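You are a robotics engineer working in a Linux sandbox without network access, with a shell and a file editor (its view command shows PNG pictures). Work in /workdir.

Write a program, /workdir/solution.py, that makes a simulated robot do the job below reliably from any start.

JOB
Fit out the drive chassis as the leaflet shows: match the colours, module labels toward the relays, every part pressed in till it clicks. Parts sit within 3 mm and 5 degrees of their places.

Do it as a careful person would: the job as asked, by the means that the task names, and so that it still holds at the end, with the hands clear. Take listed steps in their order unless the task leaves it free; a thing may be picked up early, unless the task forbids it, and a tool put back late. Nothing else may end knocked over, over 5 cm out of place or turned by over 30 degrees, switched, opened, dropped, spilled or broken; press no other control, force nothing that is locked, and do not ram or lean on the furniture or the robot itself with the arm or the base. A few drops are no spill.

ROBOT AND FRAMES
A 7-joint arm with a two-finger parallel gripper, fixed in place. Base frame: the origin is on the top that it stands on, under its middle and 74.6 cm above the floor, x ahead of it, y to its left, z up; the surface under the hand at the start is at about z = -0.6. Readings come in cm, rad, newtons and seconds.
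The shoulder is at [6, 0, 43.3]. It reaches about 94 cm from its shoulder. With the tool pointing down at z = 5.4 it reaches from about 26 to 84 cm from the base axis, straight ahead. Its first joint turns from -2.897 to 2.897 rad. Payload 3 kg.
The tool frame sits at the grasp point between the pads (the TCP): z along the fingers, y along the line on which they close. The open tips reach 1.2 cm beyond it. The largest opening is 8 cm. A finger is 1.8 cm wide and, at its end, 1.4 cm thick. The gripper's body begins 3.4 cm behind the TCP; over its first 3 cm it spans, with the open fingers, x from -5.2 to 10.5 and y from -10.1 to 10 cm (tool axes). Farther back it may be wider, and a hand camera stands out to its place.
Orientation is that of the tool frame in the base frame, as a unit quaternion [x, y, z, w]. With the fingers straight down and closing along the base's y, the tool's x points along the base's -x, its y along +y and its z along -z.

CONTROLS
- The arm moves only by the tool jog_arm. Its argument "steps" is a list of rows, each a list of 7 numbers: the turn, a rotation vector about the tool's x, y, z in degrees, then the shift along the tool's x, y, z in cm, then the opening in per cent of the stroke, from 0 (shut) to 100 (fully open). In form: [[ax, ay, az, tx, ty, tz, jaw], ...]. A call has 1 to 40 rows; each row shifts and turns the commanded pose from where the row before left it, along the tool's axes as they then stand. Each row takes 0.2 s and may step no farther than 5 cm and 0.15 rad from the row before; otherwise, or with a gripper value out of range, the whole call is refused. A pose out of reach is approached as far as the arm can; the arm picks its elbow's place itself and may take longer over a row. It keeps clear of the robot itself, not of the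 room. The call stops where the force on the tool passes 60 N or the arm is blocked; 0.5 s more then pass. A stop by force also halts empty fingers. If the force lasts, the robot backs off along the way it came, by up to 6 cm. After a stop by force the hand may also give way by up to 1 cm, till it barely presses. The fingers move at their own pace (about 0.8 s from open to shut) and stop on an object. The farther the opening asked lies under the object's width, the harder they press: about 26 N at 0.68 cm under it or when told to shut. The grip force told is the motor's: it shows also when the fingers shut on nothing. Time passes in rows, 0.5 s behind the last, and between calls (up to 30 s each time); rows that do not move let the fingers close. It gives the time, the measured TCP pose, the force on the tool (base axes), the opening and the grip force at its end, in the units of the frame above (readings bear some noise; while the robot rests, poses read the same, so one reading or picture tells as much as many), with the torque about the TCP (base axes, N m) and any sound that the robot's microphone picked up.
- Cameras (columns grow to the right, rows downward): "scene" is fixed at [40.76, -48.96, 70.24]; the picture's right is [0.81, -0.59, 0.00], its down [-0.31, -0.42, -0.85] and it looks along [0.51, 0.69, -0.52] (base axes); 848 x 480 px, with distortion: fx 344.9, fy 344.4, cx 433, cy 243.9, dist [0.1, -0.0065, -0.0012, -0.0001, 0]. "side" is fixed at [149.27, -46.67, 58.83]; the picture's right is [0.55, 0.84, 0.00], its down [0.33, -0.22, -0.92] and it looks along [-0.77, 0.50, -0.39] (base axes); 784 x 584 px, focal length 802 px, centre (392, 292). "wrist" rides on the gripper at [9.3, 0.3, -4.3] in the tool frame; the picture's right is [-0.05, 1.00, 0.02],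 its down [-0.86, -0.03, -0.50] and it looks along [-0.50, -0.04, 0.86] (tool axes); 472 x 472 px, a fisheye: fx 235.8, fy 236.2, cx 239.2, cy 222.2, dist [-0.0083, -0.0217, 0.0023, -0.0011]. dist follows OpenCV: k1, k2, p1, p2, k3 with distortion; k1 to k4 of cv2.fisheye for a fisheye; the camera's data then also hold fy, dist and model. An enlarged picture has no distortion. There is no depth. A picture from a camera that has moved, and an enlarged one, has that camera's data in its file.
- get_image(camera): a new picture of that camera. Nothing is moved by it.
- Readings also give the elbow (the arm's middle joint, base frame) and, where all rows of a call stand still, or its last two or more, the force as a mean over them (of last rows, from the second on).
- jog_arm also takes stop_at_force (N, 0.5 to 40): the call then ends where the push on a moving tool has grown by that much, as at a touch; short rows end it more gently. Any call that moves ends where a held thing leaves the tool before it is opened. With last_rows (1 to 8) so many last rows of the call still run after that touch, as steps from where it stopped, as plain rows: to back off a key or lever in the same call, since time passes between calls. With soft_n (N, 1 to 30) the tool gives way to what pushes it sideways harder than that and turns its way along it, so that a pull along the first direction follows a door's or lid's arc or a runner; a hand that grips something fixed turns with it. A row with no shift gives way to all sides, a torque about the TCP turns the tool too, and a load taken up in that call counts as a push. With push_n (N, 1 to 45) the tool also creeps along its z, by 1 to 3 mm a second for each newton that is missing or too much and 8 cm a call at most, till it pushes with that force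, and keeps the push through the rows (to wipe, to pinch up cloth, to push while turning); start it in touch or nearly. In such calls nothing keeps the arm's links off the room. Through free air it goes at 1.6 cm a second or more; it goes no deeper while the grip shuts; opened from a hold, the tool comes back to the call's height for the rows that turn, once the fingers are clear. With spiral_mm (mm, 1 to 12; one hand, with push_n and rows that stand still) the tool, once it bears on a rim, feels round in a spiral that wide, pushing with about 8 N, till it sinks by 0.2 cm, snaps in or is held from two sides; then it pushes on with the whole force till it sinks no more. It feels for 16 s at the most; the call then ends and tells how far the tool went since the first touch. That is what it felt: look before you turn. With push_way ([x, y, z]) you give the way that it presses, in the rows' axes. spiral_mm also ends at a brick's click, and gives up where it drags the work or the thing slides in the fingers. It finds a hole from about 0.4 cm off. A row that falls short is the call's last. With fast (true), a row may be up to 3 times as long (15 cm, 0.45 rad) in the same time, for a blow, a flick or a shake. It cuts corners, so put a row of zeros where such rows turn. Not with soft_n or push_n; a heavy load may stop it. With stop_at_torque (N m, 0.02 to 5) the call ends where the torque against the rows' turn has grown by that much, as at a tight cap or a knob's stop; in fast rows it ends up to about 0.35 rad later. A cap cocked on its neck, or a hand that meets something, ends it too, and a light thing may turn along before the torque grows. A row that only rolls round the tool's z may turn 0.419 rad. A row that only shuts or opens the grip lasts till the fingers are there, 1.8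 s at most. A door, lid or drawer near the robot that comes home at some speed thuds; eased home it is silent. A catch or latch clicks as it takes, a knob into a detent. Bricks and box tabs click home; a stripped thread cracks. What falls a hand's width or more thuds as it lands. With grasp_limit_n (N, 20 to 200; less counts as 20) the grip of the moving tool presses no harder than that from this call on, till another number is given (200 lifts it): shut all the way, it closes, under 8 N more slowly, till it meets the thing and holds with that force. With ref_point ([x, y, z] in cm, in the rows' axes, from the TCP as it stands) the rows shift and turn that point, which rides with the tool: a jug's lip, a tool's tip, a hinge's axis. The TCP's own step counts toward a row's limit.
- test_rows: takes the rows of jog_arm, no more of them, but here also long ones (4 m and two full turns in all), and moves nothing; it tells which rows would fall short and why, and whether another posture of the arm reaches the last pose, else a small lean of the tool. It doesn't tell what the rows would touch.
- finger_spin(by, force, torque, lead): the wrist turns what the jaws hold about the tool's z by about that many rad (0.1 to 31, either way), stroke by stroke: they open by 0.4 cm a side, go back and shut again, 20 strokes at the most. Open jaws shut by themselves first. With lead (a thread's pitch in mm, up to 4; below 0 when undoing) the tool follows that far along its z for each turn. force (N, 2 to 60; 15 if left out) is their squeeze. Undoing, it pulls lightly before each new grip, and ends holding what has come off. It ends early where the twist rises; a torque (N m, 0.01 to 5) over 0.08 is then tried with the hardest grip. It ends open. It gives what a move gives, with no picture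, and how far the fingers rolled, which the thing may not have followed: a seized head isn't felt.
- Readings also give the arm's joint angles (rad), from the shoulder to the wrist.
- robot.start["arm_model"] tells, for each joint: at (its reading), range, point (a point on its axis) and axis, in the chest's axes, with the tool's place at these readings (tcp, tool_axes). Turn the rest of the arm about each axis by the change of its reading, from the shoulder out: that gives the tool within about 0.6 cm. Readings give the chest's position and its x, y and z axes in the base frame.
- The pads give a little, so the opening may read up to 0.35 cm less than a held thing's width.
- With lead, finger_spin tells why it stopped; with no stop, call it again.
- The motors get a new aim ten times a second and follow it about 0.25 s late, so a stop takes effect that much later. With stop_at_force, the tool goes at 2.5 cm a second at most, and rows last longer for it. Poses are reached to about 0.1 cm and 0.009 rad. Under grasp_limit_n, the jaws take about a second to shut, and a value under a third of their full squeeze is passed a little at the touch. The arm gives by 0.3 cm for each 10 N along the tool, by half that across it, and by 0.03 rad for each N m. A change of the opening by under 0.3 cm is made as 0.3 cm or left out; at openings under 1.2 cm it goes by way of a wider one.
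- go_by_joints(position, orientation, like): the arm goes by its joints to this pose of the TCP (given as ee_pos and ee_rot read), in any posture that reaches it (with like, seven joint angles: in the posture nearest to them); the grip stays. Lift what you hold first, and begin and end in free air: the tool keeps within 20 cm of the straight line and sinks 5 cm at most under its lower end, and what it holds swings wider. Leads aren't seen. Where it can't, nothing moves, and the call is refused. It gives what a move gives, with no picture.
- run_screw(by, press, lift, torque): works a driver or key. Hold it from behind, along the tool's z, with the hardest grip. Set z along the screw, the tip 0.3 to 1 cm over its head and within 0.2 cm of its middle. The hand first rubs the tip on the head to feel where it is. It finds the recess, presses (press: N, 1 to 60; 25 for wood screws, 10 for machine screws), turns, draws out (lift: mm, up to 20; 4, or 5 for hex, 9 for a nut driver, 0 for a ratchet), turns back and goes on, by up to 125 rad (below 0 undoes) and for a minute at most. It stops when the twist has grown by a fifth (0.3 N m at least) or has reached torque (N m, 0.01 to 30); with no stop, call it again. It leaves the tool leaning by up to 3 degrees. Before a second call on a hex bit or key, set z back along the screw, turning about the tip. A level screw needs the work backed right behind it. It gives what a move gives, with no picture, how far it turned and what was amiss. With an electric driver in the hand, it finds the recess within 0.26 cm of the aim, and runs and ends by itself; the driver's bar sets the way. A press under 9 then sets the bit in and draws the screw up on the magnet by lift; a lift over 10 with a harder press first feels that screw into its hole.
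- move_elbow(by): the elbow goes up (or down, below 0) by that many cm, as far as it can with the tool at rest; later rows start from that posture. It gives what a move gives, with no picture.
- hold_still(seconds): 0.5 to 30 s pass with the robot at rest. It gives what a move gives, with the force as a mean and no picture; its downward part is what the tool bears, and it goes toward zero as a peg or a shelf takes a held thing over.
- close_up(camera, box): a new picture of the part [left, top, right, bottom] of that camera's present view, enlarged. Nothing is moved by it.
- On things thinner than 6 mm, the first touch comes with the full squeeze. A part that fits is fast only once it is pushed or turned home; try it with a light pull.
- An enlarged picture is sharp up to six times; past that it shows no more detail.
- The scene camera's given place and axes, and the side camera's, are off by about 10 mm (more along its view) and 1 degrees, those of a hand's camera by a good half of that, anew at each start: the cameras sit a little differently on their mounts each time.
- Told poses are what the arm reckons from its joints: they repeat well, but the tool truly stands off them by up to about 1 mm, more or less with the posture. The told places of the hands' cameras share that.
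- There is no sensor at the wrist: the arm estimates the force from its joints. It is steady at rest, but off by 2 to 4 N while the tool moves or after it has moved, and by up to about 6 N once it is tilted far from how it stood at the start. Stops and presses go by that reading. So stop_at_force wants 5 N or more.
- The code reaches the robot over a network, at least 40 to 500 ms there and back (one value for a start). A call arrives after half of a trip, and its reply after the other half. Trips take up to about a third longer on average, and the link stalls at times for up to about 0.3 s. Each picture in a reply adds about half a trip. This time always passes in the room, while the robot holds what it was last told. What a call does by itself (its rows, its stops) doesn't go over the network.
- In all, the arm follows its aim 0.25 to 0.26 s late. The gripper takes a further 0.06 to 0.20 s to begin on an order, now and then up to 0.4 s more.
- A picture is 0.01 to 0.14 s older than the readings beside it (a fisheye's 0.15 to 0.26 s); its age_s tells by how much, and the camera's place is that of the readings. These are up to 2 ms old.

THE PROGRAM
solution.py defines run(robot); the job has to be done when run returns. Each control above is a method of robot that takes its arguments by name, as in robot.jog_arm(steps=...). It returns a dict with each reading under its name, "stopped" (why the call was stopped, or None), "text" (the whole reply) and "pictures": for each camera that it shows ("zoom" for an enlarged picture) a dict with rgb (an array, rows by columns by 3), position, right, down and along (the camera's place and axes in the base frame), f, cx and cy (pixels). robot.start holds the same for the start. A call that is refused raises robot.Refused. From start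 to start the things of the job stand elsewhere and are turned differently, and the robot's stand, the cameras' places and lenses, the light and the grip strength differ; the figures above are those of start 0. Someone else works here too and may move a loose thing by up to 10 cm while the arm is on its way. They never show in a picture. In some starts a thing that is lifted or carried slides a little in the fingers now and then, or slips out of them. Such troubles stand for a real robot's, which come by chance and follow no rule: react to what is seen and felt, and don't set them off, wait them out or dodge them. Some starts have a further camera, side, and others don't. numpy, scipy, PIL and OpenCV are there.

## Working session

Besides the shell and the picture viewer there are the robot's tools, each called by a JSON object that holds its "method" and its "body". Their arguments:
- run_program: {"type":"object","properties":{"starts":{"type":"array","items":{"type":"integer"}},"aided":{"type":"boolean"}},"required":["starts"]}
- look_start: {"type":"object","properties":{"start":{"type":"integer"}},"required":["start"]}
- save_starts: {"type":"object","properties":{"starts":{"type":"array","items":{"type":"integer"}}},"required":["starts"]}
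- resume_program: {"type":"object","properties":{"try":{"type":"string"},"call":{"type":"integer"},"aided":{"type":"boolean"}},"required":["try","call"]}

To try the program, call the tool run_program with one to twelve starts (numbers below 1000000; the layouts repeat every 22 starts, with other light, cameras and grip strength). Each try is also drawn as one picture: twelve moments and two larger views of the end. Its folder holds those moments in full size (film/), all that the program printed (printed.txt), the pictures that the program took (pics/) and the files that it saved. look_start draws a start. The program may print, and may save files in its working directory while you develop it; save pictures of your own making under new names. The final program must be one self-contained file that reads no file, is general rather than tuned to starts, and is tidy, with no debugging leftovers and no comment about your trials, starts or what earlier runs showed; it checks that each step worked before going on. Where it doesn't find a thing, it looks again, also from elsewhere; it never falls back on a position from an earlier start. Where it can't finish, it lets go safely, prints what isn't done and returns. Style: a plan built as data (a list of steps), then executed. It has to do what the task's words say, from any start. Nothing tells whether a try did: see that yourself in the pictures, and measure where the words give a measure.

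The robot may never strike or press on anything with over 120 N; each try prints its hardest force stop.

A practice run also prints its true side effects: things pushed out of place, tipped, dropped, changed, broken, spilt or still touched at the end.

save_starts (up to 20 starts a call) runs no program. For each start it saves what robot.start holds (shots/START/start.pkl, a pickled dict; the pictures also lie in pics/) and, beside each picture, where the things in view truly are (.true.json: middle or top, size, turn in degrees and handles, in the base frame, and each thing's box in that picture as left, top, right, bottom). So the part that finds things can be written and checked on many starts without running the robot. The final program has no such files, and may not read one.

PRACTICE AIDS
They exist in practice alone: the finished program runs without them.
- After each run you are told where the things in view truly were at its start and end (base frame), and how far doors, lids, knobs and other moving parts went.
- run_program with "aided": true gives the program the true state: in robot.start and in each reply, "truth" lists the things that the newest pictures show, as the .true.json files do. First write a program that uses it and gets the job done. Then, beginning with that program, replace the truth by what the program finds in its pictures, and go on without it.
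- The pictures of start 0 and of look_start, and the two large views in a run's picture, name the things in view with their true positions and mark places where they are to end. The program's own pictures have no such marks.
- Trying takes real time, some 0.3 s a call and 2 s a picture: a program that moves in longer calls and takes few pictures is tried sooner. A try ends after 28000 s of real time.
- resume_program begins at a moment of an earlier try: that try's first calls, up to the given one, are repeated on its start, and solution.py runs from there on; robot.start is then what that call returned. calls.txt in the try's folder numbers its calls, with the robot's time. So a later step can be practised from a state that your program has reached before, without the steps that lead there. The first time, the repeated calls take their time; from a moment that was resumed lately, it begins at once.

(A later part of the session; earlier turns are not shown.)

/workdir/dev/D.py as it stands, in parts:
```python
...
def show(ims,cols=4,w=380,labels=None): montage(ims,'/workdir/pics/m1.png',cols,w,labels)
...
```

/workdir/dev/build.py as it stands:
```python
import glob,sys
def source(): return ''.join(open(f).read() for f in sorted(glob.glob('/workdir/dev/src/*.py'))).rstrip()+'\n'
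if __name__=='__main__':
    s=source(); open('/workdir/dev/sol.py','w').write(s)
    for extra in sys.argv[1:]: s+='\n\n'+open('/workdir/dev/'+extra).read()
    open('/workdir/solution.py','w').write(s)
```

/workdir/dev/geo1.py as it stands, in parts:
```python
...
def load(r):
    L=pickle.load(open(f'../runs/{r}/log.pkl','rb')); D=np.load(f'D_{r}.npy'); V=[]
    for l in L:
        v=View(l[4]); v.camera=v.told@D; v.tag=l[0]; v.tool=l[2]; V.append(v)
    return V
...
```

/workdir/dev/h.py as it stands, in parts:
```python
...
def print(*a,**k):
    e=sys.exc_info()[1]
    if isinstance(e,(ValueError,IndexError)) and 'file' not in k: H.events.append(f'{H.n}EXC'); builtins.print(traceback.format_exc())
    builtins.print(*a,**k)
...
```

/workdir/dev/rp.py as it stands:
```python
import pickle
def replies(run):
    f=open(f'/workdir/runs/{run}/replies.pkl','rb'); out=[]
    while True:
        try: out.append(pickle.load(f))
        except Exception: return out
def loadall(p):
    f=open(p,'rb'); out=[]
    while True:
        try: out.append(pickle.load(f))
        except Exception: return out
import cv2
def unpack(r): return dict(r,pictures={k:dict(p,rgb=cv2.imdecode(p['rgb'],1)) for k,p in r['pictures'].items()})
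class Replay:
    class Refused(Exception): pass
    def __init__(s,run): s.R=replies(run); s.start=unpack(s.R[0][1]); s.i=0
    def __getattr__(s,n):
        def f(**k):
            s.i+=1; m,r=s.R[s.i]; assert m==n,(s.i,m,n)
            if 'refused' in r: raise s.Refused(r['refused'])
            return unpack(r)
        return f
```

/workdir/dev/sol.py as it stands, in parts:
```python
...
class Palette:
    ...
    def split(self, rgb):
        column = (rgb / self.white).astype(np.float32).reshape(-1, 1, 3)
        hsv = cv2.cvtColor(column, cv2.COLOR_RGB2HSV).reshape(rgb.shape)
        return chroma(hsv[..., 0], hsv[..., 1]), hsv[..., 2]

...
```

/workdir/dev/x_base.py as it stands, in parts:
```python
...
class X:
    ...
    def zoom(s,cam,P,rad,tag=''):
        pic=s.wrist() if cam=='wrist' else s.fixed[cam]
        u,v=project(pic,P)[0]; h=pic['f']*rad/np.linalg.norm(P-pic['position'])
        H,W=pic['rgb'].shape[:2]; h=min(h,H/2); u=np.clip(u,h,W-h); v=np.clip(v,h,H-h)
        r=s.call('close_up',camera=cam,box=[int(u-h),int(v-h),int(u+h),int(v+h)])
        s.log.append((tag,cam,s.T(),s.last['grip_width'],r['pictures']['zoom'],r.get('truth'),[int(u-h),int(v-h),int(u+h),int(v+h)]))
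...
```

{"method": "run_program", "body": {"starts": [254,255,256,257,258,259,260,261,262,263,264]}}

```text
start 254: the program ran to its end; ended at 2247 s after 1683 calls; force stops 3, the hardest at 82 N; side effects: none; picture: runs/030_start254/film.png
truly, at the start (base frame, cm): drive chassis middle [40.7, 43.4, 1.9], turned 124.0 degrees; white power module middle [51.0, 13.2, 3.7], turned 116.0 degrees; orange drive module middle [61.4, 39.1, 0.9], turned 76.0 degrees; yellow drive module middle [61.8, 18.4, 3.7], turned 116.0 degrees; teal drive module middle [37.8, 18.5, 2.0], turned -142.0 degrees; white terminal plug middle [40.3, 71.6, 0.4], turned -165.0 degrees; orange terminal plug middle [27.9, 79.6, 0.4], turned 165.0 degrees; yellow terminal plug middle [23.1, 62.9, 2.1], turned -64.0 degrees; teal terminal plug middle [38.6, 60.3, 0.4], turned 138.0 degrees; plug-in relay middle [30.9, 53.8, 0.7], turned -127.0 degrees; plug-in relay middle [17.3, 72.9, 0.7], turned 19.0 degrees; plug-in relay middle [18.2, 46.9, 0.7], turned -36.0 degrees; red flat fuse middle [14.2, 62.4, 2.2], turned -64.0 degrees; blue flat fuse middle [-1.1, 51.1, 0.1], turned 2.0 degrees; clock battery middle [11.5, 64.4, 3.2], turned -160.0 degrees; drive chassis leaflet middle [17.6, 26.8, 12.9], turned 128.0 degrees
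truly, at the end (base frame, cm): drive chassis middle [40.6, 43.3, 1.9], turned 124.0 degrees; white power module middle [42.4, 34.7, 4.3], turned 124.0 degrees; orange drive module middle [39.3, 39.1, 4.3], turned 124.0 degrees; yellow drive module middle [36.2, 43.6, 4.3], turned 124.0 degrees; teal drive module middle [33.1, 48.1, 4.3], turned 124.0 degrees; white terminal plug middle [41.4, 34.0, 7.8], turned -56.0 degrees; orange terminal plug middle [38.3, 38.4, 7.8], turned 124.0 degrees; yellow terminal plug middle [35.2, 42.9, 7.9], turned -56.0 degrees; teal terminal plug middle [32.1, 47.3, 7.8], turned -56.0 degrees; plug-in relay middle [44.8, 45.4, 3.4], turned 124.0 degrees; plug-in relay middle [47.1, 42.1, 3.4], turned -56.0 degrees; plug-in relay middle [49.3, 38.7, 3.4], turned -55.0 degrees; red flat fuse middle [42.7, 48.5, 2.9], turned 124.0 degrees; blue flat fuse middle [41.0, 50.9, 2.9], turned 124.0 degrees; clock battery middle [39.2, 53.6, 2.8], turned -145.0 degrees
orange module: the held thing left the tool; the commanded pose is now the measured one
teal plug: the held thing left the tool; the commanded pose is now the measured one
relay K2: the held thing left the tool; the commanded pose is now the measured one
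red fuse: stopped in row 8: the held thing left the tool; the commanded pose is now the measured one
All parts are in.

start 255: the program ran to its end; ended at 1562 s after 1271 calls; force stops 1, the hardest at 104 N; side effects: none; picture: runs/030_start255/film.png
truly, at the start (base frame, cm): drive chassis middle [55.2, 4.1, 1.5], turned 114.0 degrees; white power module middle [48.0, -29.7, 3.4], turned 108.0 degrees; orange drive module middle [65.5, -8.6, 1.0], turned 99.0 degrees; yellow drive module middle [67.8, -36.5, 0.5], turned 101.0 degrees; teal drive module middle [33.9, -25.4, 0.5], turned -122.0 degrees; white terminal plug middle [66.1, 23.8, 0.0], turned 157.0 degrees; orange terminal plug middle [62.3, 41.7, 0.0], turned 69.0 degrees; yellow terminal plug middle [53.0, 29.9, 1.7], turned -90.0 degrees; teal terminal plug middle [60.4, 23.9, 1.7], turned -90.0 degrees; plug-in relay middle [52.9, 24.0, 2.5], turned -90.0 degrees; plug-in relay middle [51.4, 41.5, 0.3], turned 179.0 degrees; plug-in relay middle [40.6, 41.5, 0.3], turned -179.0 degrees; red flat fuse middle [36.1, 33.9, -0.3], turned 3.0 degrees; blue flat fuse middle [44.6, 28.9, 1.8], turned -90.0 degrees; clock battery middle [44.9, 39.1, 2.8], turned 51.0 degrees; chassis plug board middle [51.5, 29.9, 0.2], turned 90.0 degrees
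truly, at the end (base frame, cm): drive chassis middle [55.2, 4.1, 1.5], turned 114.0 degrees; white power module middle [55.4, -4.9, 3.9], turned 115.0 degrees; orange drive module middle [53.1, 0.1, 4.0], turned 115.0 degrees; yellow drive module middle [50.8, 5.2, 3.9], turned 114.0 degrees; teal drive module middle [48.5, 10.2, 4.0], turned 115.0 degrees; white terminal plug middle [54.2, -5.4, 7.6], turned -65.0 degrees; orange terminal plug middle [51.9, -0.4, 7.6], turned 115.0 degrees; yellow terminal plug middle [49.6, 4.7, 7.6], turned -66.0 degrees; teal terminal plug middle [47.3, 9.7, 7.6], turned 114.0 degrees; plug-in relay middle [59.7, 5.5, 3.0], turned -66.0 degrees; plug-in relay middle [61.4, 1.8, 3.0], turned 115.0 degrees; plug-in relay middle [63.2, -2.0, 3.0], turned -65.0 degrees; red flat fuse middle [58.2, 9.0, 2.5], turned 114.0 degrees; blue flat fuse middle [57.0, 11.7, 2.5], turned -66.0 degrees; clock battery middle [55.5, 14.7, 2.5], turned 178.0 degrees
white module: the held thing left the tool; the commanded pose is now the measured one
red fuse: the held thing left the tool; the commanded pose is now the measured one
battery: it has slid too far in the fingers
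All parts are in.

start 256: the program ran to its end; ended at 2171 s after 1538 calls; force stops 0; side effects: none; picture: runs/030_start256/film.png
truly, at the start (base frame, cm): drive chassis middle [57.8, 26.9, 2.1], turned 29.0 degrees; white power module middle [41.4, -9.3, 1.1], turned 29.0 degrees; orange drive module middle [71.7, 6.3, 1.1], turned -92.0 degrees; yellow drive module middle [63.1, -4.1, 3.9], turned 102.0 degrees; teal drive module middle [49.7, 1.4, 3.9], turned 102.0 degrees; white terminal plug middle [62.3, 57.6, 0.7], turned 173.0 degrees; orange terminal plug middle [57.4, 61.8, 0.7], turned 5.0 degrees; yellow terminal plug middle [46.7, 51.6, 2.3], turned -76.0 degrees; teal terminal plug middle [59.5, 53.0, 0.7], turned 35.0 degrees; plug-in relay middle [46.8, 38.3, 0.9], turned -86.0 degrees; plug-in relay middle [45.3, 57.2, 3.1], turned -76.0 degrees; plug-in relay middle [31.4, 46.7, 0.9], turned 112.0 degrees; red flat fuse middle [40.9, 64.5, 0.4], turned -26.0 degrees; blue flat fuse middle [39.0, 48.7, 2.4], turned -76.0 degrees; clock battery middle [37.5, 57.7, 3.4], turned -40.0 degrees; drive chassis leaflet middle [25.2, 19.0, 13.2], turned 105.0 degrees
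truly, at the end (base frame, cm): drive chassis middle [57.8, 26.9, 2.1], turned 29.0 degrees; white power module middle [49.0, 26.0, 4.5], turned 29.0 degrees; orange drive module middle [53.7, 28.6, 4.5], turned 29.0 degrees; yellow drive module middle [58.4, 31.2, 4.5], turned 29.0 degrees; teal drive module middle [63.1, 33.9, 4.5], turned 29.0 degrees; white terminal plug middle [48.4, 27.1, 8.0], turned 29.0 degrees; orange terminal plug middle [53.1, 29.7, 8.0], turned 27.0 degrees; yellow terminal plug middle [57.8, 32.3, 8.0], turned 29.0 degrees; teal terminal plug middle [62.5, 35.0, 8.0], turned 29.0 degrees; plug-in relay middle [56.0, 20.6, 3.6], turned 29.0 degrees; plug-in relay middle [59.5, 22.6, 3.6], turned -151.0 degrees; plug-in relay middle [52.5, 18.6, 3.6], turned 29.0 degrees; red flat fuse middle [62.7, 24.4, 3.1], turned 29.0 degrees; blue flat fuse middle [65.2, 25.7, 3.1], turned -151.0 degrees; clock battery middle [68.1, 27.3, 3.1], turned 134.0 degrees; chassis module board middle [56.3, -1.4, 0.9], turned 102.0 degrees
orange plug: it doesn't lie where it did
relay K2: it has slid too far in the fingers
battery: it has slid too far in the fingers
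battery: it has slid too far in the fingers
All parts are in.

start 257: the program ran to its end; ended at 1711 s after 1213 calls; force stops 2, the hardest at 91 N; side effects: none; picture: runs/030_start257/film.png
truly, at the start (base frame, cm): drive chassis middle [55.2, 15.0, 2.3], turned -163.0 degrees; white power module middle [47.5, -23.0, 3.7], turned 180.0 degrees; orange drive module middle [73.1, -4.1, 1.9], turned -22.0 degrees; yellow drive module middle [62.1, 4.5, 2.1], turned -73.0 degrees; teal drive module middle [40.1, -12.5, 1.3], turned 178.0 degrees; white terminal plug middle [64.9, 31.4, 0.8], turned 180.0 degrees; orange terminal plug middle [67.6, 34.3, 0.8], turned -105.0 degrees; yellow terminal plug middle [50.3, 37.9, 2.5], turned -83.0 degrees; teal terminal plug middle [63.1, 41.6, 0.8], turned -173.0 degrees; plug-in relay middle [51.1, 31.9, 3.3], turned -78.0 degrees; plug-in relay middle [49.5, 43.8, 3.3], turned -83.0 degrees; plug-in relay middle [35.2, 27.2, 1.1], turned 116.0 degrees; red flat fuse middle [38.5, 53.0, 0.5], turned 40.0 degrees; blue flat fuse middle [27.8, 39.1, 0.5], turned 168.0 degrees; clock battery middle [39.2, 44.8, 3.7], turned -140.0 degrees; drive chassis leaflet middle [24.5, 5.4, 13.3], turned 94.0 degrees
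truly, at the end (base frame, cm): drive chassis middle [55.2, 15.0, 2.3], turned -163.0 degrees; white power module middle [64.3, 14.0, 4.8], turned -163.0 degrees; orange drive module middle [58.9, 12.3, 4.8], turned -163.0 degrees; yellow drive module middle [53.6, 10.7, 4.8], turned -163.0 degrees; teal drive module middle [48.2, 9.1, 4.8], turned -163.0 degrees; white terminal plug middle [64.7, 12.7, 8.4], turned -163.0 degrees; orange terminal plug middle [59.3, 11.1, 8.4], turned -163.0 degrees; yellow terminal plug middle [54.0, 9.5, 8.4], turned -163.0 degrees; teal terminal plug middle [48.6, 7.8, 8.4], turned -164.0 degrees; plug-in relay middle [58.4, 21.0, 3.8], turned -163.0 degrees; plug-in relay middle [54.5, 19.8, 3.8], turned -163.0 degrees; plug-in relay middle [62.4, 22.2, 3.8], turned -163.0 degrees; red flat fuse middle [50.8, 18.7, 3.3], turned -163.0 degrees; blue flat fuse middle [47.9, 17.8, 3.3], turned -163.0 degrees; clock battery middle [44.6, 16.8, 3.3], turned 162.0 degrees; chassis module board middle [56.5, -11.5, 1.0], turned 88.0 degrees
All parts are in.

start 258: the program ran to its end; ended at 2037 s after 1278 calls; force stops 3, the hardest at 60 N; side effects: none; picture: runs/030_start258/film.png
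truly, at the start (base frame, cm): drive chassis middle [43.5, 38.7, 1.3], turned -133.0 degrees; white power module middle [50.0, 16.8, 3.2], turned 133.0 degrees; orange drive module middle [71.2, 12.7, 0.4], turned -34.0 degrees; yellow drive module middle [67.2, 34.4, 0.4], turned 135.0 degrees; teal drive module middle [55.5, 10.9, 3.2], turned 133.0 degrees; white terminal plug middle [31.9, 71.1, -0.1], turned -134.0 degrees; orange terminal plug middle [41.9, 63.2, -0.1], turned -104.0 degrees; yellow terminal plug middle [26.2, 56.9, 1.6], turned -50.0 degrees; teal terminal plug middle [43.4, 58.9, -0.1], turned 123.0 degrees; plug-in relay middle [30.0, 52.5, 2.3], turned -55.0 degrees; plug-in relay middle [22.5, 61.3, 2.3], turned -50.0 degrees; plug-in relay middle [9.7, 57.8, 0.2], turned -141.0 degrees; red flat fuse middle [15.5, 44.9, -0.4], turned 134.0 degrees; blue flat fuse middle [27.5, 43.2, -0.4], turned 40.0 degrees; clock battery middle [17.7, 56.0, 2.7], turned 102.0 degrees; chassis plug board middle [25.1, 55.9, 0.1], turned 130.0 degrees
truly, at the end (base frame, cm): drive chassis middle [43.5, 38.7, 1.3], turned -133.0 degrees; white power module middle [51.6, 42.3, 3.8], turned -133.0 degrees; orange drive module middle [48.0, 38.3, 3.8], turned -133.0 degrees; yellow drive module middle [44.3, 34.3, 3.8], turned -133.0 degrees; teal drive module middle [40.6, 30.3, 3.8], turned -133.0 degrees; white terminal plug middle [52.6, 41.4, 7.3], turned -133.0 degrees; orange terminal plug middle [48.9, 37.5, 7.3], turned -133.0 degrees; yellow terminal plug middle [45.2, 33.4, 7.3], turned 47.0 degrees; teal terminal plug middle [41.5, 29.5, 7.3], turned -133.0 degrees; plug-in relay middle [40.5, 42.3, 2.8], turned 47.0 degrees; plug-in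 relay middle [43.3, 45.3, 2.9], turned 47.0 degrees; plug-in relay middle [46.0, 48.3, 2.9], turned -133.0 degrees; red flat fuse middle [38.0, 39.6, 2.3], turned -133.0 degrees; blue flat fuse middle [36.0, 37.4, 2.3], turned -133.0 degrees; clock battery middle [33.8, 35.0, 2.3], turned -118.0 degrees
orange module: it doesn't lie where it did
All parts are in.

start 259: the program ran to its end; ended at 1965 s after 1509 calls; force stops 0; side effects: none; picture: runs/030_start259/film.png
truly, at the start (base frame, cm): drive chassis middle [38.8, 39.8, 2.0], turned -57.0 degrees; white power module middle [56.5, 7.2, 1.0], turned 114.0 degrees; orange drive module middle [61.2, 31.9, 2.1], turned 153.0 degrees; yellow drive module middle [70.4, 19.1, 1.0], turned -164.0 degrees; teal drive module middle [42.4, 6.3, 1.0], turned -145.0 degrees; white terminal plug middle [35.6, 62.6, 0.6], turned 107.0 degrees; orange terminal plug middle [32.7, 66.3, 0.6], turned 48.0 degrees; yellow terminal plug middle [13.6, 68.6, 0.6], turned -72.0 degrees; teal terminal plug middle [31.2, 73.1, 0.6], turned -45.0 degrees; plug-in relay middle [24.0, 55.7, 2.9], turned -51.0 degrees; plug-in relay middle [16.9, 64.3, 2.9], turned 125.0 degrees; plug-in relay middle [17.9, 50.7, 2.9], turned -51.0 degrees; red flat fuse middle [24.0, 47.7, 0.3], turned -28.0 degrees; blue flat fuse middle [19.4, 44.4, 0.3], turned -48.0 degrees; clock battery middle [8.7, 59.5, 3.2], turned 170.0 degrees; chassis plug board middle [19.4, 59.2, 0.8], turned 129.0 degrees
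truly, at the end (base frame, cm): drive chassis middle [38.8, 39.8, 2.0], turned -57.0 degrees; white power module middle [37.4, 48.2, 4.3], turned -57.0 degrees; orange drive module middle [40.2, 43.8, 4.3], turned -57.0 degrees; yellow drive module middle [43.0, 39.5, 4.3], turned -57.0 degrees; teal drive module middle [45.8, 35.1, 4.3], turned -57.0 degrees; white terminal plug middle [38.4, 48.8, 7.7], turned -59.0 degrees; orange terminal plug middle [41.2, 44.5, 7.7], turned -58.0 degrees; yellow terminal plug middle [44.0, 40.1, 7.7], turned -58.0 degrees; teal terminal plug middle [46.8, 35.7, 7.7], turned -58.0 degrees; plug-in relay middle [30.6, 44.5, 3.5], turned -57.0 degrees; plug-in relay middle [32.6, 41.2, 3.4], turned -57.0 degrees; plug-in relay middle [34.8, 37.9, 3.4], turned 123.0 degrees; red flat fuse middle [36.6, 34.9, 2.9], turned -57.0 degrees; blue flat fuse middle [38.2, 32.6, 2.9], turned -57.0 degrees; clock battery middle [39.9, 29.9, 2.9], turned -166.0 degrees
teal module: stopped in row 6: the held thing left the tool; the commanded pose is now the measured one
orange plug: it doesn't lie where it did
red fuse: the held thing left the tool; the commanded pose is now the measured one
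All parts are in.

start 260: the program ran to its end; ended at 1856 s after 1315 calls; force stops 1, the hardest at 60 N; side effects: none; picture: runs/030_start260/film.png
truly, at the start (base frame, cm): drive chassis middle [45.7, 37.4, 1.8], turned -138.0 degrees; white power module middle [39.4, 7.4, 0.8], turned 17.0 degrees; orange drive module middle [56.9, 24.6, 0.8], turned -61.0 degrees; yellow drive module middle [66.2, 9.8, 3.7], turned 120.0 degrees; teal drive module middle [46.5, 19.0, 0.8], turned 104.0 degrees; white terminal plug middle [40.5, 64.7, 0.3], turned -23.0 degrees; orange terminal plug middle [45.0, 56.7, 0.3], turned -13.0 degrees; yellow terminal plug middle [23.8, 59.4, 2.0], turned 135.0 degrees; teal terminal plug middle [31.5, 72.5, 0.3], turned -137.0 degrees; plug-in relay middle [28.3, 55.5, 2.8], turned -41.0 degrees; plug-in relay middle [19.4, 63.4, 2.8], turned -41.0 degrees; plug-in relay middle [22.8, 49.2, 2.8], turned -41.0 degrees; red flat fuse middle [11.4, 67.4, 0.0], turned 118.0 degrees; blue flat fuse middle [28.4, 44.4, 0.0], turned 35.0 degrees; clock battery middle [11.7, 58.6, 3.2], turned -13.0 degrees; chassis module board middle [58.8, 10.4, 0.5], turned 120.0 degrees
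truly, at the end (base frame, cm): drive chassis middle [45.7, 37.4, 1.8], turned -138.0 degrees; white power module middle [54.3, 40.3, 4.3], turned -138.0 degrees; orange drive module middle [50.2, 36.5, 4.3], turned -138.0 degrees; yellow drive module middle [46.0, 32.8, 4.3], turned -138.0 degrees; teal drive module middle [41.9, 29.1, 4.3], turned -138.0 degrees; white terminal plug middle [55.2, 39.3, 7.9], turned 42.0 degrees; orange terminal plug middle [51.0, 35.6, 7.9], turned -138.0 degrees; yellow terminal plug middle [46.9, 31.9, 7.9], turned 42.0 degrees; teal terminal plug middle [42.8, 28.2, 7.9], turned -138.0 degrees; plug-in relay middle [49.1, 46.9, 3.3], turned -138.0 degrees; plug-in relay middle [46.1, 44.1, 3.3], turned 42.0 degrees; plug-in relay middle [43.0, 41.3, 3.3], turned 42.0 degrees; red flat fuse middle [40.1, 38.8, 2.8], turned 42.0 degrees; blue flat fuse middle [38.0, 36.8, 2.8], turned 42.0 degrees; clock battery middle [35.4, 34.5, 2.8], turned 148.0 degrees
white module: stopped in row 3: the held thing left the tool; the commanded pose is now the measured one
white module: it slipped out
yellow module: the held thing left the tool; the commanded pose is now the measured one
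teal module: it doesn't lie where it did
red fuse: the held thing left the tool; the commanded pose is now the measured one
All parts are in.

start 261: the program ran to its end; ended at 2534 s after 1841 calls; force stops 0; side effects: none; picture: runs/030_start261/film.png
truly, at the start (base frame, cm): drive chassis middle [52.5, 30.8, 1.9], turned -127.0 degrees; white power module middle [80.3, 43.0, 3.2], turned -118.0 degrees; orange drive module middle [70.8, 44.2, 3.8], turned -120.0 degrees; yellow drive module middle [49.1, 53.2, 1.0], turned -20.0 degrees; teal drive module middle [60.4, 50.1, 3.8], turned -120.0 degrees; white terminal plug middle [24.0, 15.2, 0.5], turned -35.0 degrees; orange terminal plug middle [33.8, 25.0, 0.5], turned -154.0 degrees; yellow terminal plug middle [35.9, 10.5, 2.2], turned -115.0 degrees; teal terminal plug middle [30.3, 28.3, 0.5], turned 173.0 degrees; plug-in relay middle [45.3, 19.3, 0.8], turned -29.0 degrees; plug-in relay middle [33.6, 5.1, 2.9], turned 67.0 degrees; plug-in relay middle [47.2, -4.6, 0.8], turned 51.0 degrees; red flat fuse middle [43.2, -6.8, 0.2], turned 73.0 degrees; blue flat fuse middle [38.1, -5.1, 0.2], turned -113.0 degrees; clock battery middle [41.2, 2.9, 3.3], turned -19.0 degrees; chassis plug board middle [37.2, 9.9, 0.7], turned -113.0 degrees
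truly, at the end (base frame, cm): drive chassis middle [52.5, 30.8, 1.9], turned -127.0 degrees; white power module middle [60.2, 35.1, 4.4], turned -127.0 degrees; orange drive module middle [56.9, 30.8, 4.4], turned -127.0 degrees; yellow drive module middle [53.6, 26.5, 4.4], turned -127.0 degrees; teal drive module middle [50.3, 22.1, 4.4], turned -127.0 degrees; white terminal plug middle [61.2, 34.4, 7.9], turned 53.0 degrees; orange terminal plug middle [57.9, 30.1, 7.9], turned -128.0 degrees; yellow terminal plug middle [54.6, 25.7, 7.9], turned -127.0 degrees; teal terminal plug middle [51.4, 21.4, 7.9], turned -127.0 degrees; plug-in relay middle [49.1, 34.1, 3.4], turned 53.0 degrees; plug-in relay middle [54.0, 40.5, 3.4], turned -127.0 degrees; plug-in relay middle [51.6, 37.3, 3.4], turned 53.0 degrees; red flat fuse middle [46.9, 31.1, 2.9], turned -127.0 degrees; blue flat fuse middle [45.2, 28.8, 2.9], turned -127.0 degrees; clock battery middle [43.1, 26.2, 2.9], turned 136.0 degrees; drive chassis leaflet middle [70.0, 10.1, 13.0], turned -127.0 degrees
truly, parts that move: returns mailer right lid wing turns from 90 (shut) to 0 (open) degrees: 0 at the start, 0 to 0 on the way, 0 at the end
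white module: there is no way to take it
white module: there is no way to take it
white module: there is no way to take it
white module: there is no way to take it
white module: there is no way to take it
white module: there is no way to take it
white module: there is no way to take it
white module: there is no way to take it
white module: there is no way to take it
white module: there is no way to take it
white module: there is no way to take it
relay K3: it didn't come down where it should
relay K3: it didn't come down where it should
battery: it has moved
battery: it has moved
battery: it has moved
battery: it has moved
All parts are in.

start 262: the program ran to its end; ended at 1751 s after 1351 calls; force stops 1, the hardest at 69 N; side effects: none; picture: runs/030_start262/film.png
truly, at the start (base frame, cm): drive chassis middle [56.5, 19.7, 1.8], turned 105.0 degrees; white power module middle [53.9, -9.6, 3.6], turned 102.0 degrees; orange drive module middle [63.8, 1.3, 3.6], turned 104.0 degrees; yellow drive module middle [73.7, 3.9, 0.8], turned 14.0 degrees; teal drive module middle [49.1, -21.1, 0.8], turned 111.0 degrees; white terminal plug middle [62.4, 56.1, 0.3], turned -166.0 degrees; orange terminal plug middle [66.0, 52.5, 0.3], turned 76.0 degrees; yellow terminal plug middle [51.5, 44.3, 2.0], turned 101.0 degrees; teal terminal plug middle [64.5, 47.1, 0.3], turned -162.0 degrees; plug-in relay middle [52.5, 38.5, 2.8], turned -80.0 degrees; plug-in relay middle [50.5, 50.1, 2.8], turned -80.0 degrees; plug-in relay middle [35.7, 37.2, 0.6], turned -47.0 degrees; red flat fuse middle [33.9, 50.5, 0.0], turned 31.0 degrees; blue flat fuse middle [42.3, 55.3, 0.0], turned -28.0 degrees; clock battery middle [43.3, 49.0, 3.1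], turned -34.0 degrees; drive chassis leaflet middle [26.3, 15.4, 12.8], turned 100.0 degrees
truly, at the end (base frame, cm): drive chassis middle [56.5, 19.7, 1.8], turned 105.0 degrees; white power module middle [55.2, 10.8, 4.2], turned 105.0 degrees; orange drive module middle [53.8, 16.2, 4.2], turned 105.0 degrees; yellow drive module middle [52.4, 21.5, 4.2], turned 105.0 degrees; teal drive module middle [51.0, 26.8, 4.2], turned 105.0 degrees; white terminal plug middle [53.9, 10.5, 7.8], turned -75.0 degrees; orange terminal plug middle [52.5, 15.8, 7.8], turned 104.0 degrees; yellow terminal plug middle [51.1, 21.1, 7.8], turned 105.0 degrees; teal terminal plug middle [49.7, 26.5, 7.8], turned 104.0 degrees; plug-in relay middle [63.3, 12.4, 3.2], turned -75.0 degrees; plug-in relay middle [61.3, 20.4, 3.3], turned 105.0 degrees; plug-in relay middle [62.3, 16.4, 3.3], turned -75.0 degrees; red flat fuse middle [60.3, 23.9, 2.8], turned 105.0 degrees; blue flat fuse middle [59.5, 26.8, 2.8], turned 105.0 degrees; clock battery middle [58.7, 30.0, 2.8], turned 32.0 degrees; chassis module board middle [58.8, -4.2, 0.5], turned 104.0 degrees
battery: it has slid too far in the fingers
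All parts are in.

start 263: the program ran to its end; ended at 2098 s after 1353 calls; force stops 1, the hardest at 60 N; side effects: none; picture: runs/030_start263/film.png
truly, at the start (base frame, cm): drive chassis middle [57.3, 27.0, 1.9], turned 0.0 degrees; white power module middle [47.8, -6.8, 3.7], turned 102.0 degrees; orange drive module middle [55.5, 10.9, 1.6], turned 96.0 degrees; yellow drive module middle [70.5, 4.6, 1.0], turned 110.0 degrees; teal drive module middle [46.2, 0.8, 3.7], turned 102.0 degrees; white terminal plug middle [61.8, 61.9, 0.5], turned -21.0 degrees; orange terminal plug middle [57.9, 39.7, 0.5], turned -88.0 degrees; yellow terminal plug middle [54.1, 50.4, 2.1], turned -90.0 degrees; teal terminal plug middle [66.8, 50.7, 0.5], turned -168.0 degrees; plug-in relay middle [54.1, 44.8, 2.8], turned -90.0 degrees; plug-in relay middle [54.0, 56.0, 2.8], turned -90.0 degrees; plug-in relay middle [46.2, 44.8, 2.8], turned -90.0 degrees; red flat fuse middle [38.9, 40.9, 0.2], turned 93.0 degrees; blue flat fuse middle [38.3, 44.1, 0.2], turned -97.0 degrees; clock battery middle [47.2, 57.0, 3.2], turned 109.0 degrees; drive chassis leaflet middle [25.7, 24.8, 13.0], turned 90.0 degrees
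truly, at the end (base frame, cm): drive chassis middle [57.3, 27.0, 1.9], turned 0.0 degrees; white power module middle [49.5, 30.4, 4.2], turned 0.0 degrees; orange drive module middle [54.7, 30.4, 4.2], turned 0.0 degrees; yellow drive module middle [59.9, 30.4, 4.2], turned 0.0 degrees; teal drive module middle [65.1, 30.3, 4.2], turned 0.0 degrees; white terminal plug middle [49.5, 31.6, 7.6], turned 179.0 degrees; orange terminal plug middle [54.6, 31.6, 7.6], turned 180.0 degrees; yellow terminal plug middle [59.9, 31.6, 7.6], turned -1.0 degrees; teal terminal plug middle [65.1, 31.6, 7.6], turned 180.0 degrees; plug-in relay middle [48.9, 22.6, 3.3], turned 179.0 degrees; plug-in relay middle [56.7, 22.5, 3.3], turned 180.0 degrees; plug-in relay middle [52.8, 22.6, 3.3], turned 0.0 degrees; red flat fuse middle [60.2, 22.6, 2.9], turned -1.0 degrees; blue flat fuse middle [62.9, 22.5, 2.9], turned 179.0 degrees; clock battery middle [66.2, 22.5, 2.8], turned 180.0 degrees; chassis module board middle [52.7, -1.8, 0.7], turned 102.0 degrees
orange module: stopped in row 6: the held thing left the tool; the commanded pose is now the measured one
orange module: it slipped out
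blue fuse: the held thing left the tool; the commanded pose is now the measured one
All parts are in.

start 264: the program ran to its end; ended at 2779 s after 1828 calls; force stops 3, the hardest at 60 N; side effects: none; picture: runs/030_start264/film.png
truly, at the start (base frame, cm): drive chassis middle [50.7, 13.8, 1.6], turned 103.0 degrees; white power module middle [11.7, 35.8, 0.6], turned -22.0 degrees; orange drive module middle [31.3, 6.8, 0.6], turned 22.0 degrees; yellow drive module middle [34.8, 18.2, 0.6], turned 159.0 degrees; teal drive module middle [30.3, 38.7, 0.6], turned -68.0 degrees; white terminal plug middle [65.1, 0.9, 0.1], turned -105.0 degrees; orange terminal plug middle [79.7, 4.0, 1.8], turned -7.0 degrees; yellow terminal plug middle [64.1, 18.6, 0.1], turned -146.0 degrees; teal terminal plug middle [73.6, -1.3, 0.1], turned 140.0 degrees; plug-in relay middle [87.6, 13.8, 0.4], turned 105.0 degrees; plug-in relay middle [80.9, 11.1, 2.6], turned 171.0 degrees; plug-in relay middle [79.6, 29.2, 0.4], turned -130.0 degrees; red flat fuse middle [71.7, 29.7, -0.1], turned 170.0 degrees; blue flat fuse middle [67.9, 30.6, -0.1], turned -97.0 degrees; clock battery middle [82.5, 21.2, 2.9], turned -165.0 degrees
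truly, at the end (base frame, cm): drive chassis middle [50.7, 13.8, 1.6], turned 103.0 degrees; white power module middle [49.3, 5.1, 4.0], turned 103.0 degrees; orange drive module middle [48.0, 10.4, 4.0], turned 103.0 degrees; yellow drive module middle [46.7, 15.6, 4.0], turned 103.0 degrees; teal drive module middle [45.4, 20.9, 4.0], turned 103.0 degrees; white terminal plug middle [48.1, 4.7, 7.7], turned 103.0 degrees; orange terminal plug middle [46.7, 10.1, 7.6], turned -77.0 degrees; yellow terminal plug middle [45.5, 15.3, 7.5], turned 103.0 degrees; teal terminal plug middle [44.2, 20.6, 7.6], turned -76.0 degrees; plug-in relay middle [56.3, 10.4, 3.1], turned -76.0 degrees; plug-in relay middle [55.4, 14.3, 3.1], turned -76.0 degrees; plug-in relay middle [57.3, 6.4, 3.1], turned -76.0 degrees; red flat fuse middle [54.6, 17.9, 2.6], turned -77.0 degrees; blue flat fuse middle [53.9, 20.7, 2.6], turned -77.0 degrees; clock battery middle [53.1, 23.9, 2.6], turned 26.0 degrees
teal module: it doesn't lie where it did
white plug: the held thing left the tool; the commanded pose is now the measured one
teal plug: it didn't come down where it should
teal plug: it didn't come down where it should
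relay K1: stopped in row 2: the held thing left the tool; the commanded pose is now the measured one
battery: it has slid too far in the fingers
All parts are in.
```

```bash
cd /workdir/dev && export OMP_NUM_THREADS=1 OPENBLAS_NUM_THREADS=1; python3 build.py h.py; cat a6.py | head -40
```

```text
import sys,re,glob,numpy as np
rows=[]
for f in sorted(glob.glob('/workdir/runs/0[12]*_start*/log.txt')):
    if f.split('/')[3][:3]<sys.argv[1]: continue
    prev=None; name='?'
    for l in open(f):
        if 'PLAN' in l: name=[k for k in('module','plug','relay','fuse','battery') if k in l][0][0]
        m=re.search(r'\[(\d+)\] +\. jog (\d+) (\d+ )?\[(.*?)\] F \[(.*?)\] w ([\d.]+) (\d+)',l)
        if m:
            cur=np.array((m[4]+' '+m[5]).split(),float)
            if 'snap' in l and prev is not None:
                s=re.search(r'limit at (\d+)',l)
                rows.append((prev[5],prev[2]-cur[2],name,int(m[7]),int(s[1]) if s else 0,f.split('/')[3][1:3]+':'+f.split('/')[3][-3:]))
            prev=cur
rows.sort(reverse=True)
print(len(rows))
print(' | '.join('%s F%.0f d%.2f g%d%s %s'%(r[2],r[0],r[1],r[3],' STOP%d'%r[4] if r[4] else '',r[5]) for r in rows if r[0]>=24 or r[4]))
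```

{"method": "run_program", "body": {"starts": [261,255,257], "aided": true}}

```text
start 261: the program ran to its end; ended at 1457 s after 1086 calls; force stops 0; side effects: none; picture: runs/031_start261/film.png
truly, at the start (base frame, cm): drive chassis middle [53.3, 22.7, 2.0], turned 99.0 degrees; white power module middle [39.4, -3.7, 3.4], turned 101.0 degrees; orange drive module middle [47.4, 1.5, 3.9], turned 100.0 degrees; yellow drive module middle [70.0, 8.0, 1.0], turned -153.0 degrees; teal drive module middle [59.6, 3.6, 3.9], turned 100.0 degrees; white terminal plug middle [59.7, 54.3, 0.5], turned -170.0 degrees; orange terminal plug middle [62.0, 40.5, 0.5], turned 132.0 degrees; yellow terminal plug middle [47.1, 48.9, 2.3], turned 96.0 degrees; teal terminal plug middle [65.5, 40.8, 0.5], turned 33.0 degrees; plug-in relay middle [52.0, 37.9, 0.8], turned -170.0 degrees; plug-in relay middle [46.1, 54.9, 3.0], turned -80.0 degrees; plug-in relay middle [21.6, 53.3, 0.8], turned -63.0 degrees; red flat fuse middle [31.5, 59.4, 0.2], turned -83.0 degrees; blue flat fuse middle [37.5, 63.7, 0.2], turned -136.0 degrees; clock battery middle [38.7, 53.0, 3.4], turned -167.0 degrees; drive chassis leaflet middle [22.4, 22.4, 13.0], turned 99.0 degrees
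truly, at the end (base frame, cm): drive chassis middle [53.3, 22.7, 2.0], turned 99.0 degrees; white power module middle [51.1, 13.9, 4.5], turned 99.0 degrees; orange drive module middle [50.2, 19.4, 4.5], turned 99.0 degrees; yellow drive module middle [49.3, 24.9, 4.5], turned 99.0 degrees; teal drive module middle [48.5, 30.5, 4.5], turned 99.0 degrees; white terminal plug middle [49.8, 13.7, 8.2], turned -81.0 degrees; orange terminal plug middle [48.9, 19.2, 8.2], turned -81.0 degrees; yellow terminal plug middle [48.0, 24.7, 8.2], turned -82.0 degrees; teal terminal plug middle [47.2, 30.3, 8.2], turned -81.0 degrees; plug-in relay middle [58.1, 22.8, 3.6], turned -81.0 degrees; plug-in relay middle [58.8, 18.7, 3.6], turned -82.0 degrees; plug-in relay middle [59.4, 14.6, 3.5], turned -81.0 degrees; red flat fuse middle [57.5, 26.6, 3.0], turned 99.0 degrees; blue flat fuse middle [57.1, 29.6, 3.0], turned 99.0 degrees; clock battery middle [56.5, 32.9, 3.0], turned -168.0 degrees; chassis module board middle [54.2, -1.6, 0.7], turned 100.0 degrees
1086 1540 ++++++++++++++

start 255: the program ran to its end; ended at 1466 s after 1149 calls; force stops 2, the hardest at 91 N; side effects: none; picture: runs/031_start255/film.png
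truly, at the start (base frame, cm): drive chassis middle [55.2, 4.1, 1.5], turned 114.0 degrees; white power module middle [48.0, -29.7, 3.4], turned 108.0 degrees; orange drive module middle [65.5, -8.6, 1.0], turned 99.0 degrees; yellow drive module middle [67.8, -36.5, 0.5], turned 101.0 degrees; teal drive module middle [33.9, -25.4, 0.5], turned -122.0 degrees; white terminal plug middle [66.1, 23.8, 0.0], turned 157.0 degrees; orange terminal plug middle [62.3, 41.7, 0.0], turned 69.0 degrees; yellow terminal plug middle [53.0, 29.9, 1.7], turned -90.0 degrees; teal terminal plug middle [60.4, 23.9, 1.7], turned -90.0 degrees; plug-in relay middle [52.9, 24.0, 2.5], turned -90.0 degrees; plug-in relay middle [51.4, 41.5, 0.3], turned 179.0 degrees; plug-in relay middle [40.6, 41.5, 0.3], turned -179.0 degrees; red flat fuse middle [36.1, 33.9, -0.3], turned 3.0 degrees; blue flat fuse middle [44.6, 28.9, 1.8], turned -90.0 degrees; clock battery middle [44.9, 39.1, 2.8], turned 51.0 degrees; chassis plug board middle [51.5, 29.9, 0.2], turned 90.0 degrees
truly, at the end (base frame, cm): drive chassis middle [55.2, 4.1, 1.5], turned 114.0 degrees; white power module middle [55.4, -4.9, 3.9], turned 115.0 degrees; orange drive module middle [53.1, 0.1, 3.9], turned 114.0 degrees; yellow drive module middle [50.8, 5.2, 4.0], turned 115.0 degrees; teal drive module middle [48.5, 10.2, 3.9], turned 115.0 degrees; white terminal plug middle [54.2, -5.4, 7.6], turned -66.0 degrees; orange terminal plug middle [51.9, -0.4, 7.6], turned 114.0 degrees; yellow terminal plug middle [49.6, 4.7, 7.6], turned 115.0 degrees; teal terminal plug middle [47.3, 9.7, 7.6], turned -66.0 degrees; plug-in relay middle [59.8, 5.6, 3.0], turned -66.0 degrees; plug-in relay middle [61.4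, 1.8, 3.0], turned 115.0 degrees; plug-in relay middle [63.2, -2.0, 3.0], turned -65.0 degrees; red flat fuse middle [58.2, 9.0, 2.5], turned 114.0 degrees; blue flat fuse middle [56.9, 11.7, 2.5], turned 114.0 degrees; clock battery middle [55.5, 14.7, 2.5], turned 74.0 degrees
1149 1548 ++++++++++++++ 328s 330:t in the fingers

start 257: the program ran to its end; ended at 1739 s after 1226 calls; force stops 2, the hardest at 102 N; side effects: none; picture: runs/031_start257/film.png
truly, at the start (base frame, cm): drive chassis middle [55.2, 15.0, 2.3], turned -163.0 degrees; white power module middle [47.5, -23.0, 3.7], turned 180.0 degrees; orange drive module middle [73.1, -4.1, 1.9], turned -22.0 degrees; yellow drive module middle [62.1, 4.5, 2.1], turned -73.0 degrees; teal drive module middle [40.1, -12.5, 1.3], turned 178.0 degrees; white terminal plug middle [64.9, 31.4, 0.8], turned 180.0 degrees; orange terminal plug middle [67.6, 34.3, 0.8], turned -105.0 degrees; yellow terminal plug middle [50.3, 37.9, 2.5], turned -83.0 degrees; teal terminal plug middle [63.1, 41.6, 0.8], turned -173.0 degrees; plug-in relay middle [51.1, 31.9, 3.3], turned -78.0 degrees; plug-in relay middle [49.5, 43.8, 3.3], turned -83.0 degrees; plug-in relay middle [35.2, 27.2, 1.1], turned 116.0 degrees; red flat fuse middle [38.5, 53.0, 0.5], turned 40.0 degrees; blue flat fuse middle [27.8, 39.1, 0.5], turned 168.0 degrees; clock battery middle [39.2, 44.8, 3.7], turned -140.0 degrees; drive chassis leaflet middle [24.5, 5.4, 13.3], turned 94.0 degrees
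truly, at the end (base frame, cm): drive chassis middle [55.2, 15.0, 2.3], turned -163.0 degrees; white power module middle [64.3, 14.0, 4.8], turned -163.0 degrees; orange drive module middle [58.9, 12.3, 4.8], turned -163.0 degrees; yellow drive module middle [53.6, 10.7, 4.8], turned -163.0 degrees; teal drive module middle [48.2, 9.1, 4.8], turned -163.0 degrees; white terminal plug middle [64.7, 12.7, 8.4], turned -163.0 degrees; orange terminal plug middle [59.3, 11.1, 8.4], turned -163.0 degrees; yellow terminal plug middle [53.9, 9.5, 8.4], turned -163.0 degrees; teal terminal plug middle [48.6, 7.8, 8.5], turned -163.0 degrees; plug-in relay middle [62.4, 22.2, 3.8], turned -163.0 degrees; plug-in relay middle [54.4, 19.8, 3.8], turned -163.0 degrees; plug-in relay middle [58.4, 21.0, 3.8], turned -163.0 degrees; red flat fuse middle [50.8, 18.7, 3.3], turned -163.0 degrees; blue flat fuse middle [47.9, 17.8, 3.3], turned -163.0 degrees; clock battery middle [44.6, 16.8, 3.3], turned -158.0 degrees; chassis module board middle [56.4, -11.5, 1.0], turned 88.0 degrees
1226 1794 ++++++++++++++
```

```bash
cd /workdir/dev && python3 a6.py 023 | tr '|' '\n' | grep STOP | awk '{s=$5; sub("STOP","",s); if (s+0>62) printf "%s |", $0}'; echo; for r in 031_start255 031_start257; do grep -n "limit at" ../runs/$r/log.txt | cut -d: -f1 | while read n; do head -$n ../runs/$r/log.txt | grep PLAN | tail -1 | cut -c1-90; head -$((n+2)) ../runs/$r/log.txt | grep -v truth | tail -7 | sed 's/  */ /g' | cut -c1-190; done; done
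```

```text
f F49 d0.75 g23 STOP82 24:213  | b F43 d0.42 g23 STOP104 24:210  | r F39 d0.32 g43 STOP69 24:192  | p F36 d0.55 g22 STOP64 24:209  | f F36 d0.38 g22 STOP72 26:215  | p F36 d0.34 g40 STOP74 26:221  | r F34 d0.39 g22 STOP66 24:196  | r F34 d0.35 g22 STOP69 24:197  | p F32 d0.34 g24 STOP70 23:191  | p F30 d0.43 g25 STOP66 23:182  | p F30 d0.35 g48 STOP85 24:198  |
[653] PLAN yellow plug x-1/+0 o1.6 w1.58>seat:1 tcp[0.   0.   1.36] to[49.55  4.6   7.51] 
[680] . jog 1 [49.58 4.61 9.39] F [-2. 0. 17.] w 1.51 24 
[681] . jog 1 [49.58 4.62 9.38] F [-3. 1. 21.] w 1.51 25 
[682] . jog 1 [49.58 4.62 9.38] F [-4. 0. 24.] w 1.51 25 
[683] . jog 1 [49.57 4.63 9.25] F [-3. -1. 28.] w 1.51 25 
[684] . jog 1 [49.57 4.63 9.25] F [-2. -1. 30.] w 1.51 25 
[685] . jog 1 [49.56 4.6 8.86] F [ 1. 2. -2.] w 1.51 25 heard: snap stopped in row 1: the force on the tool passed its limit at 91 N (the readings are from after the stop)
[686] . jog 1 [49.56 4.6 8.86] F [-1. 1. 4.] w 1.48 65 
[692] PLAN teal plug x+0/+0 o1.6 w1.58>seat:1 tcp[0.   0.   1.36] to[47.25  9.64  7.51] 90
[720] . jog 1 [47.22 9.66 9.35] F [-2. -1. 30.] w 1.54 23 
[721] . jog 1 [47.19 9.63 9.25] F [-3. -0. 31.] w 1.54 22 
[722] . jog 1 [47.19 9.62 9.24] F [-4. -0. 36.] w 1.54 22 
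[723] . jog 1 [47.17 9.62 9.22] F [-3. -2. 38.] w 1.54 23 
[724] . jog 1 [47.13 9.61 8.73] F [1. 1. 1.] w 1.54 22 heard: snap stopped in row 1: the force on the tool passed its limit at 60 N (the readings are from after the stop)
[725] . jog 1 [47.13 9.6 8.73] F [-2. -0. 10.] w 1.48 65 
[726] . jog 1 [47.13 9.6 8.73] F [-4. -1. 16.] w 1.48 65 
[508] PLAN white plug x+0/+0 o1.6 w1.60>seat:1 tcp[0.   0.   1.37] to[64.67 12.74  8.43] 7
[541] . jog 1 [64.7 12.77 10.39] F [-3. -2. 23.] w 1.54 25 
[542] . jog 1 [64.68 12.74 10.23] F [-3. -1. 26.] w 1.54 25 
[543] . jog 1 [64.68 12.74 10.23] F [-4. -1. 28.] w 1.54 25 
[544] . jog 1 [64.66 12.76 10.19] F [-2. -2. 28.] w 1.54 25 
[545] . jog 1 [64.67 12.76 10.19] F [-3. -2. 32.] w 1.54 25 
[546] . jog 1 [64.64 12.76 9.81] F [-1. -2. -1.] w 1.54 25 heard: snap stopped in row 1: the force on the tool passed its limit at 76 N (the readings are from after the stop)
[547] . jog 1 [64.66 12.76 9.81] F [-2. -2. 5.] w 1.51 52 
[1019] PLAN red fuse x+0/+0 o1.6 w1.20>seat:3 tcp[0.   0.   2.05] to[50.73 18.65  3.27] 14
[1054] . jog 1 [51.14 18.75 5.41] F [-1. -2. 30.] w 1.1 30 
[1055] . jog 1 [51.14 18.74 5.4 ] F [-2. -3. 34.] w 1.07 52 
[1056] . jog 1 [51.13 18.74 5.36] F [-3. -3. 37.] w 1.07 52 
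[1057] . jog 1 [51.13 18.74 5.36] F [-4. -4. 39.] w 1.07 52 
[1058] . jog 1 [50.86 18.67 4.95] F [-0. -1. -2.] w 1.07 52 heard: snap stopped in row 1: the force on the tool passed its limit at 102 N (the readings are from after the stop)
[1059] . jog 1 [50.88 18.68 4.95] F [-4. -1. 4.] w 1.07 52 
[1060] . jog 1 [50.87 18.68 4.95] F [-5. -2. 11.] w 1.07 52 
```

```bash
cd /workdir/runs/030_start261 && awk '{d=$2-p; p=$2; if (d>12 && $1<700) printf "%s:%s(+%d):%s ", $1,$2,d,substr($4,1,3)}' calls.txt; echo; cd /workdir/dev; python3 - <<'EOF'
from D import *
import json,glob
fs=sorted(glob.glob('/workdir/runs/030_start261/pics/*zoom.json'),key=lambda f:int(f.split('/')[-1].split('_')[0]))
out=[]
for f in fs:
    j=json.load(open(f)); p=np.array(j['position']); a=np.array(j['along']); hit=p+a*(3-p[2])/a[2]
    if p[2]<30 and np.linalg.norm(hit[:2]-(78,42))<7: out.append(f); print(f.split('/')[-1][:4],hit[:2].round(),end='; ')
show([cv2.imread(f[:-4]+'png') for f in out[:12]],6,215,[f.split('/')[-1][:4] for f in out[:12]])
EOF
```

```text
44:45.8(+13):go_ 73:100.4(+16):go_ 
157_ [77. 40.]; 292_ [76. 38.]; 309_ [77. 39.]; 329_ [77. 39.]; 349_ [78. 39.]; 369_ [77. 39.]; 389_ [78. 39.]; 409_ [78. 39.]; 428_ [77. 39.]; 448_ [77. 39.]; 468_ [77. 39.]; 488_ [77. 39.]; 508_ [78. 39.]; 518_ [72. 43.]; 520_ [74. 43.]; 1715 [84. 41.]; 1717 [84. 39.]; 
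```

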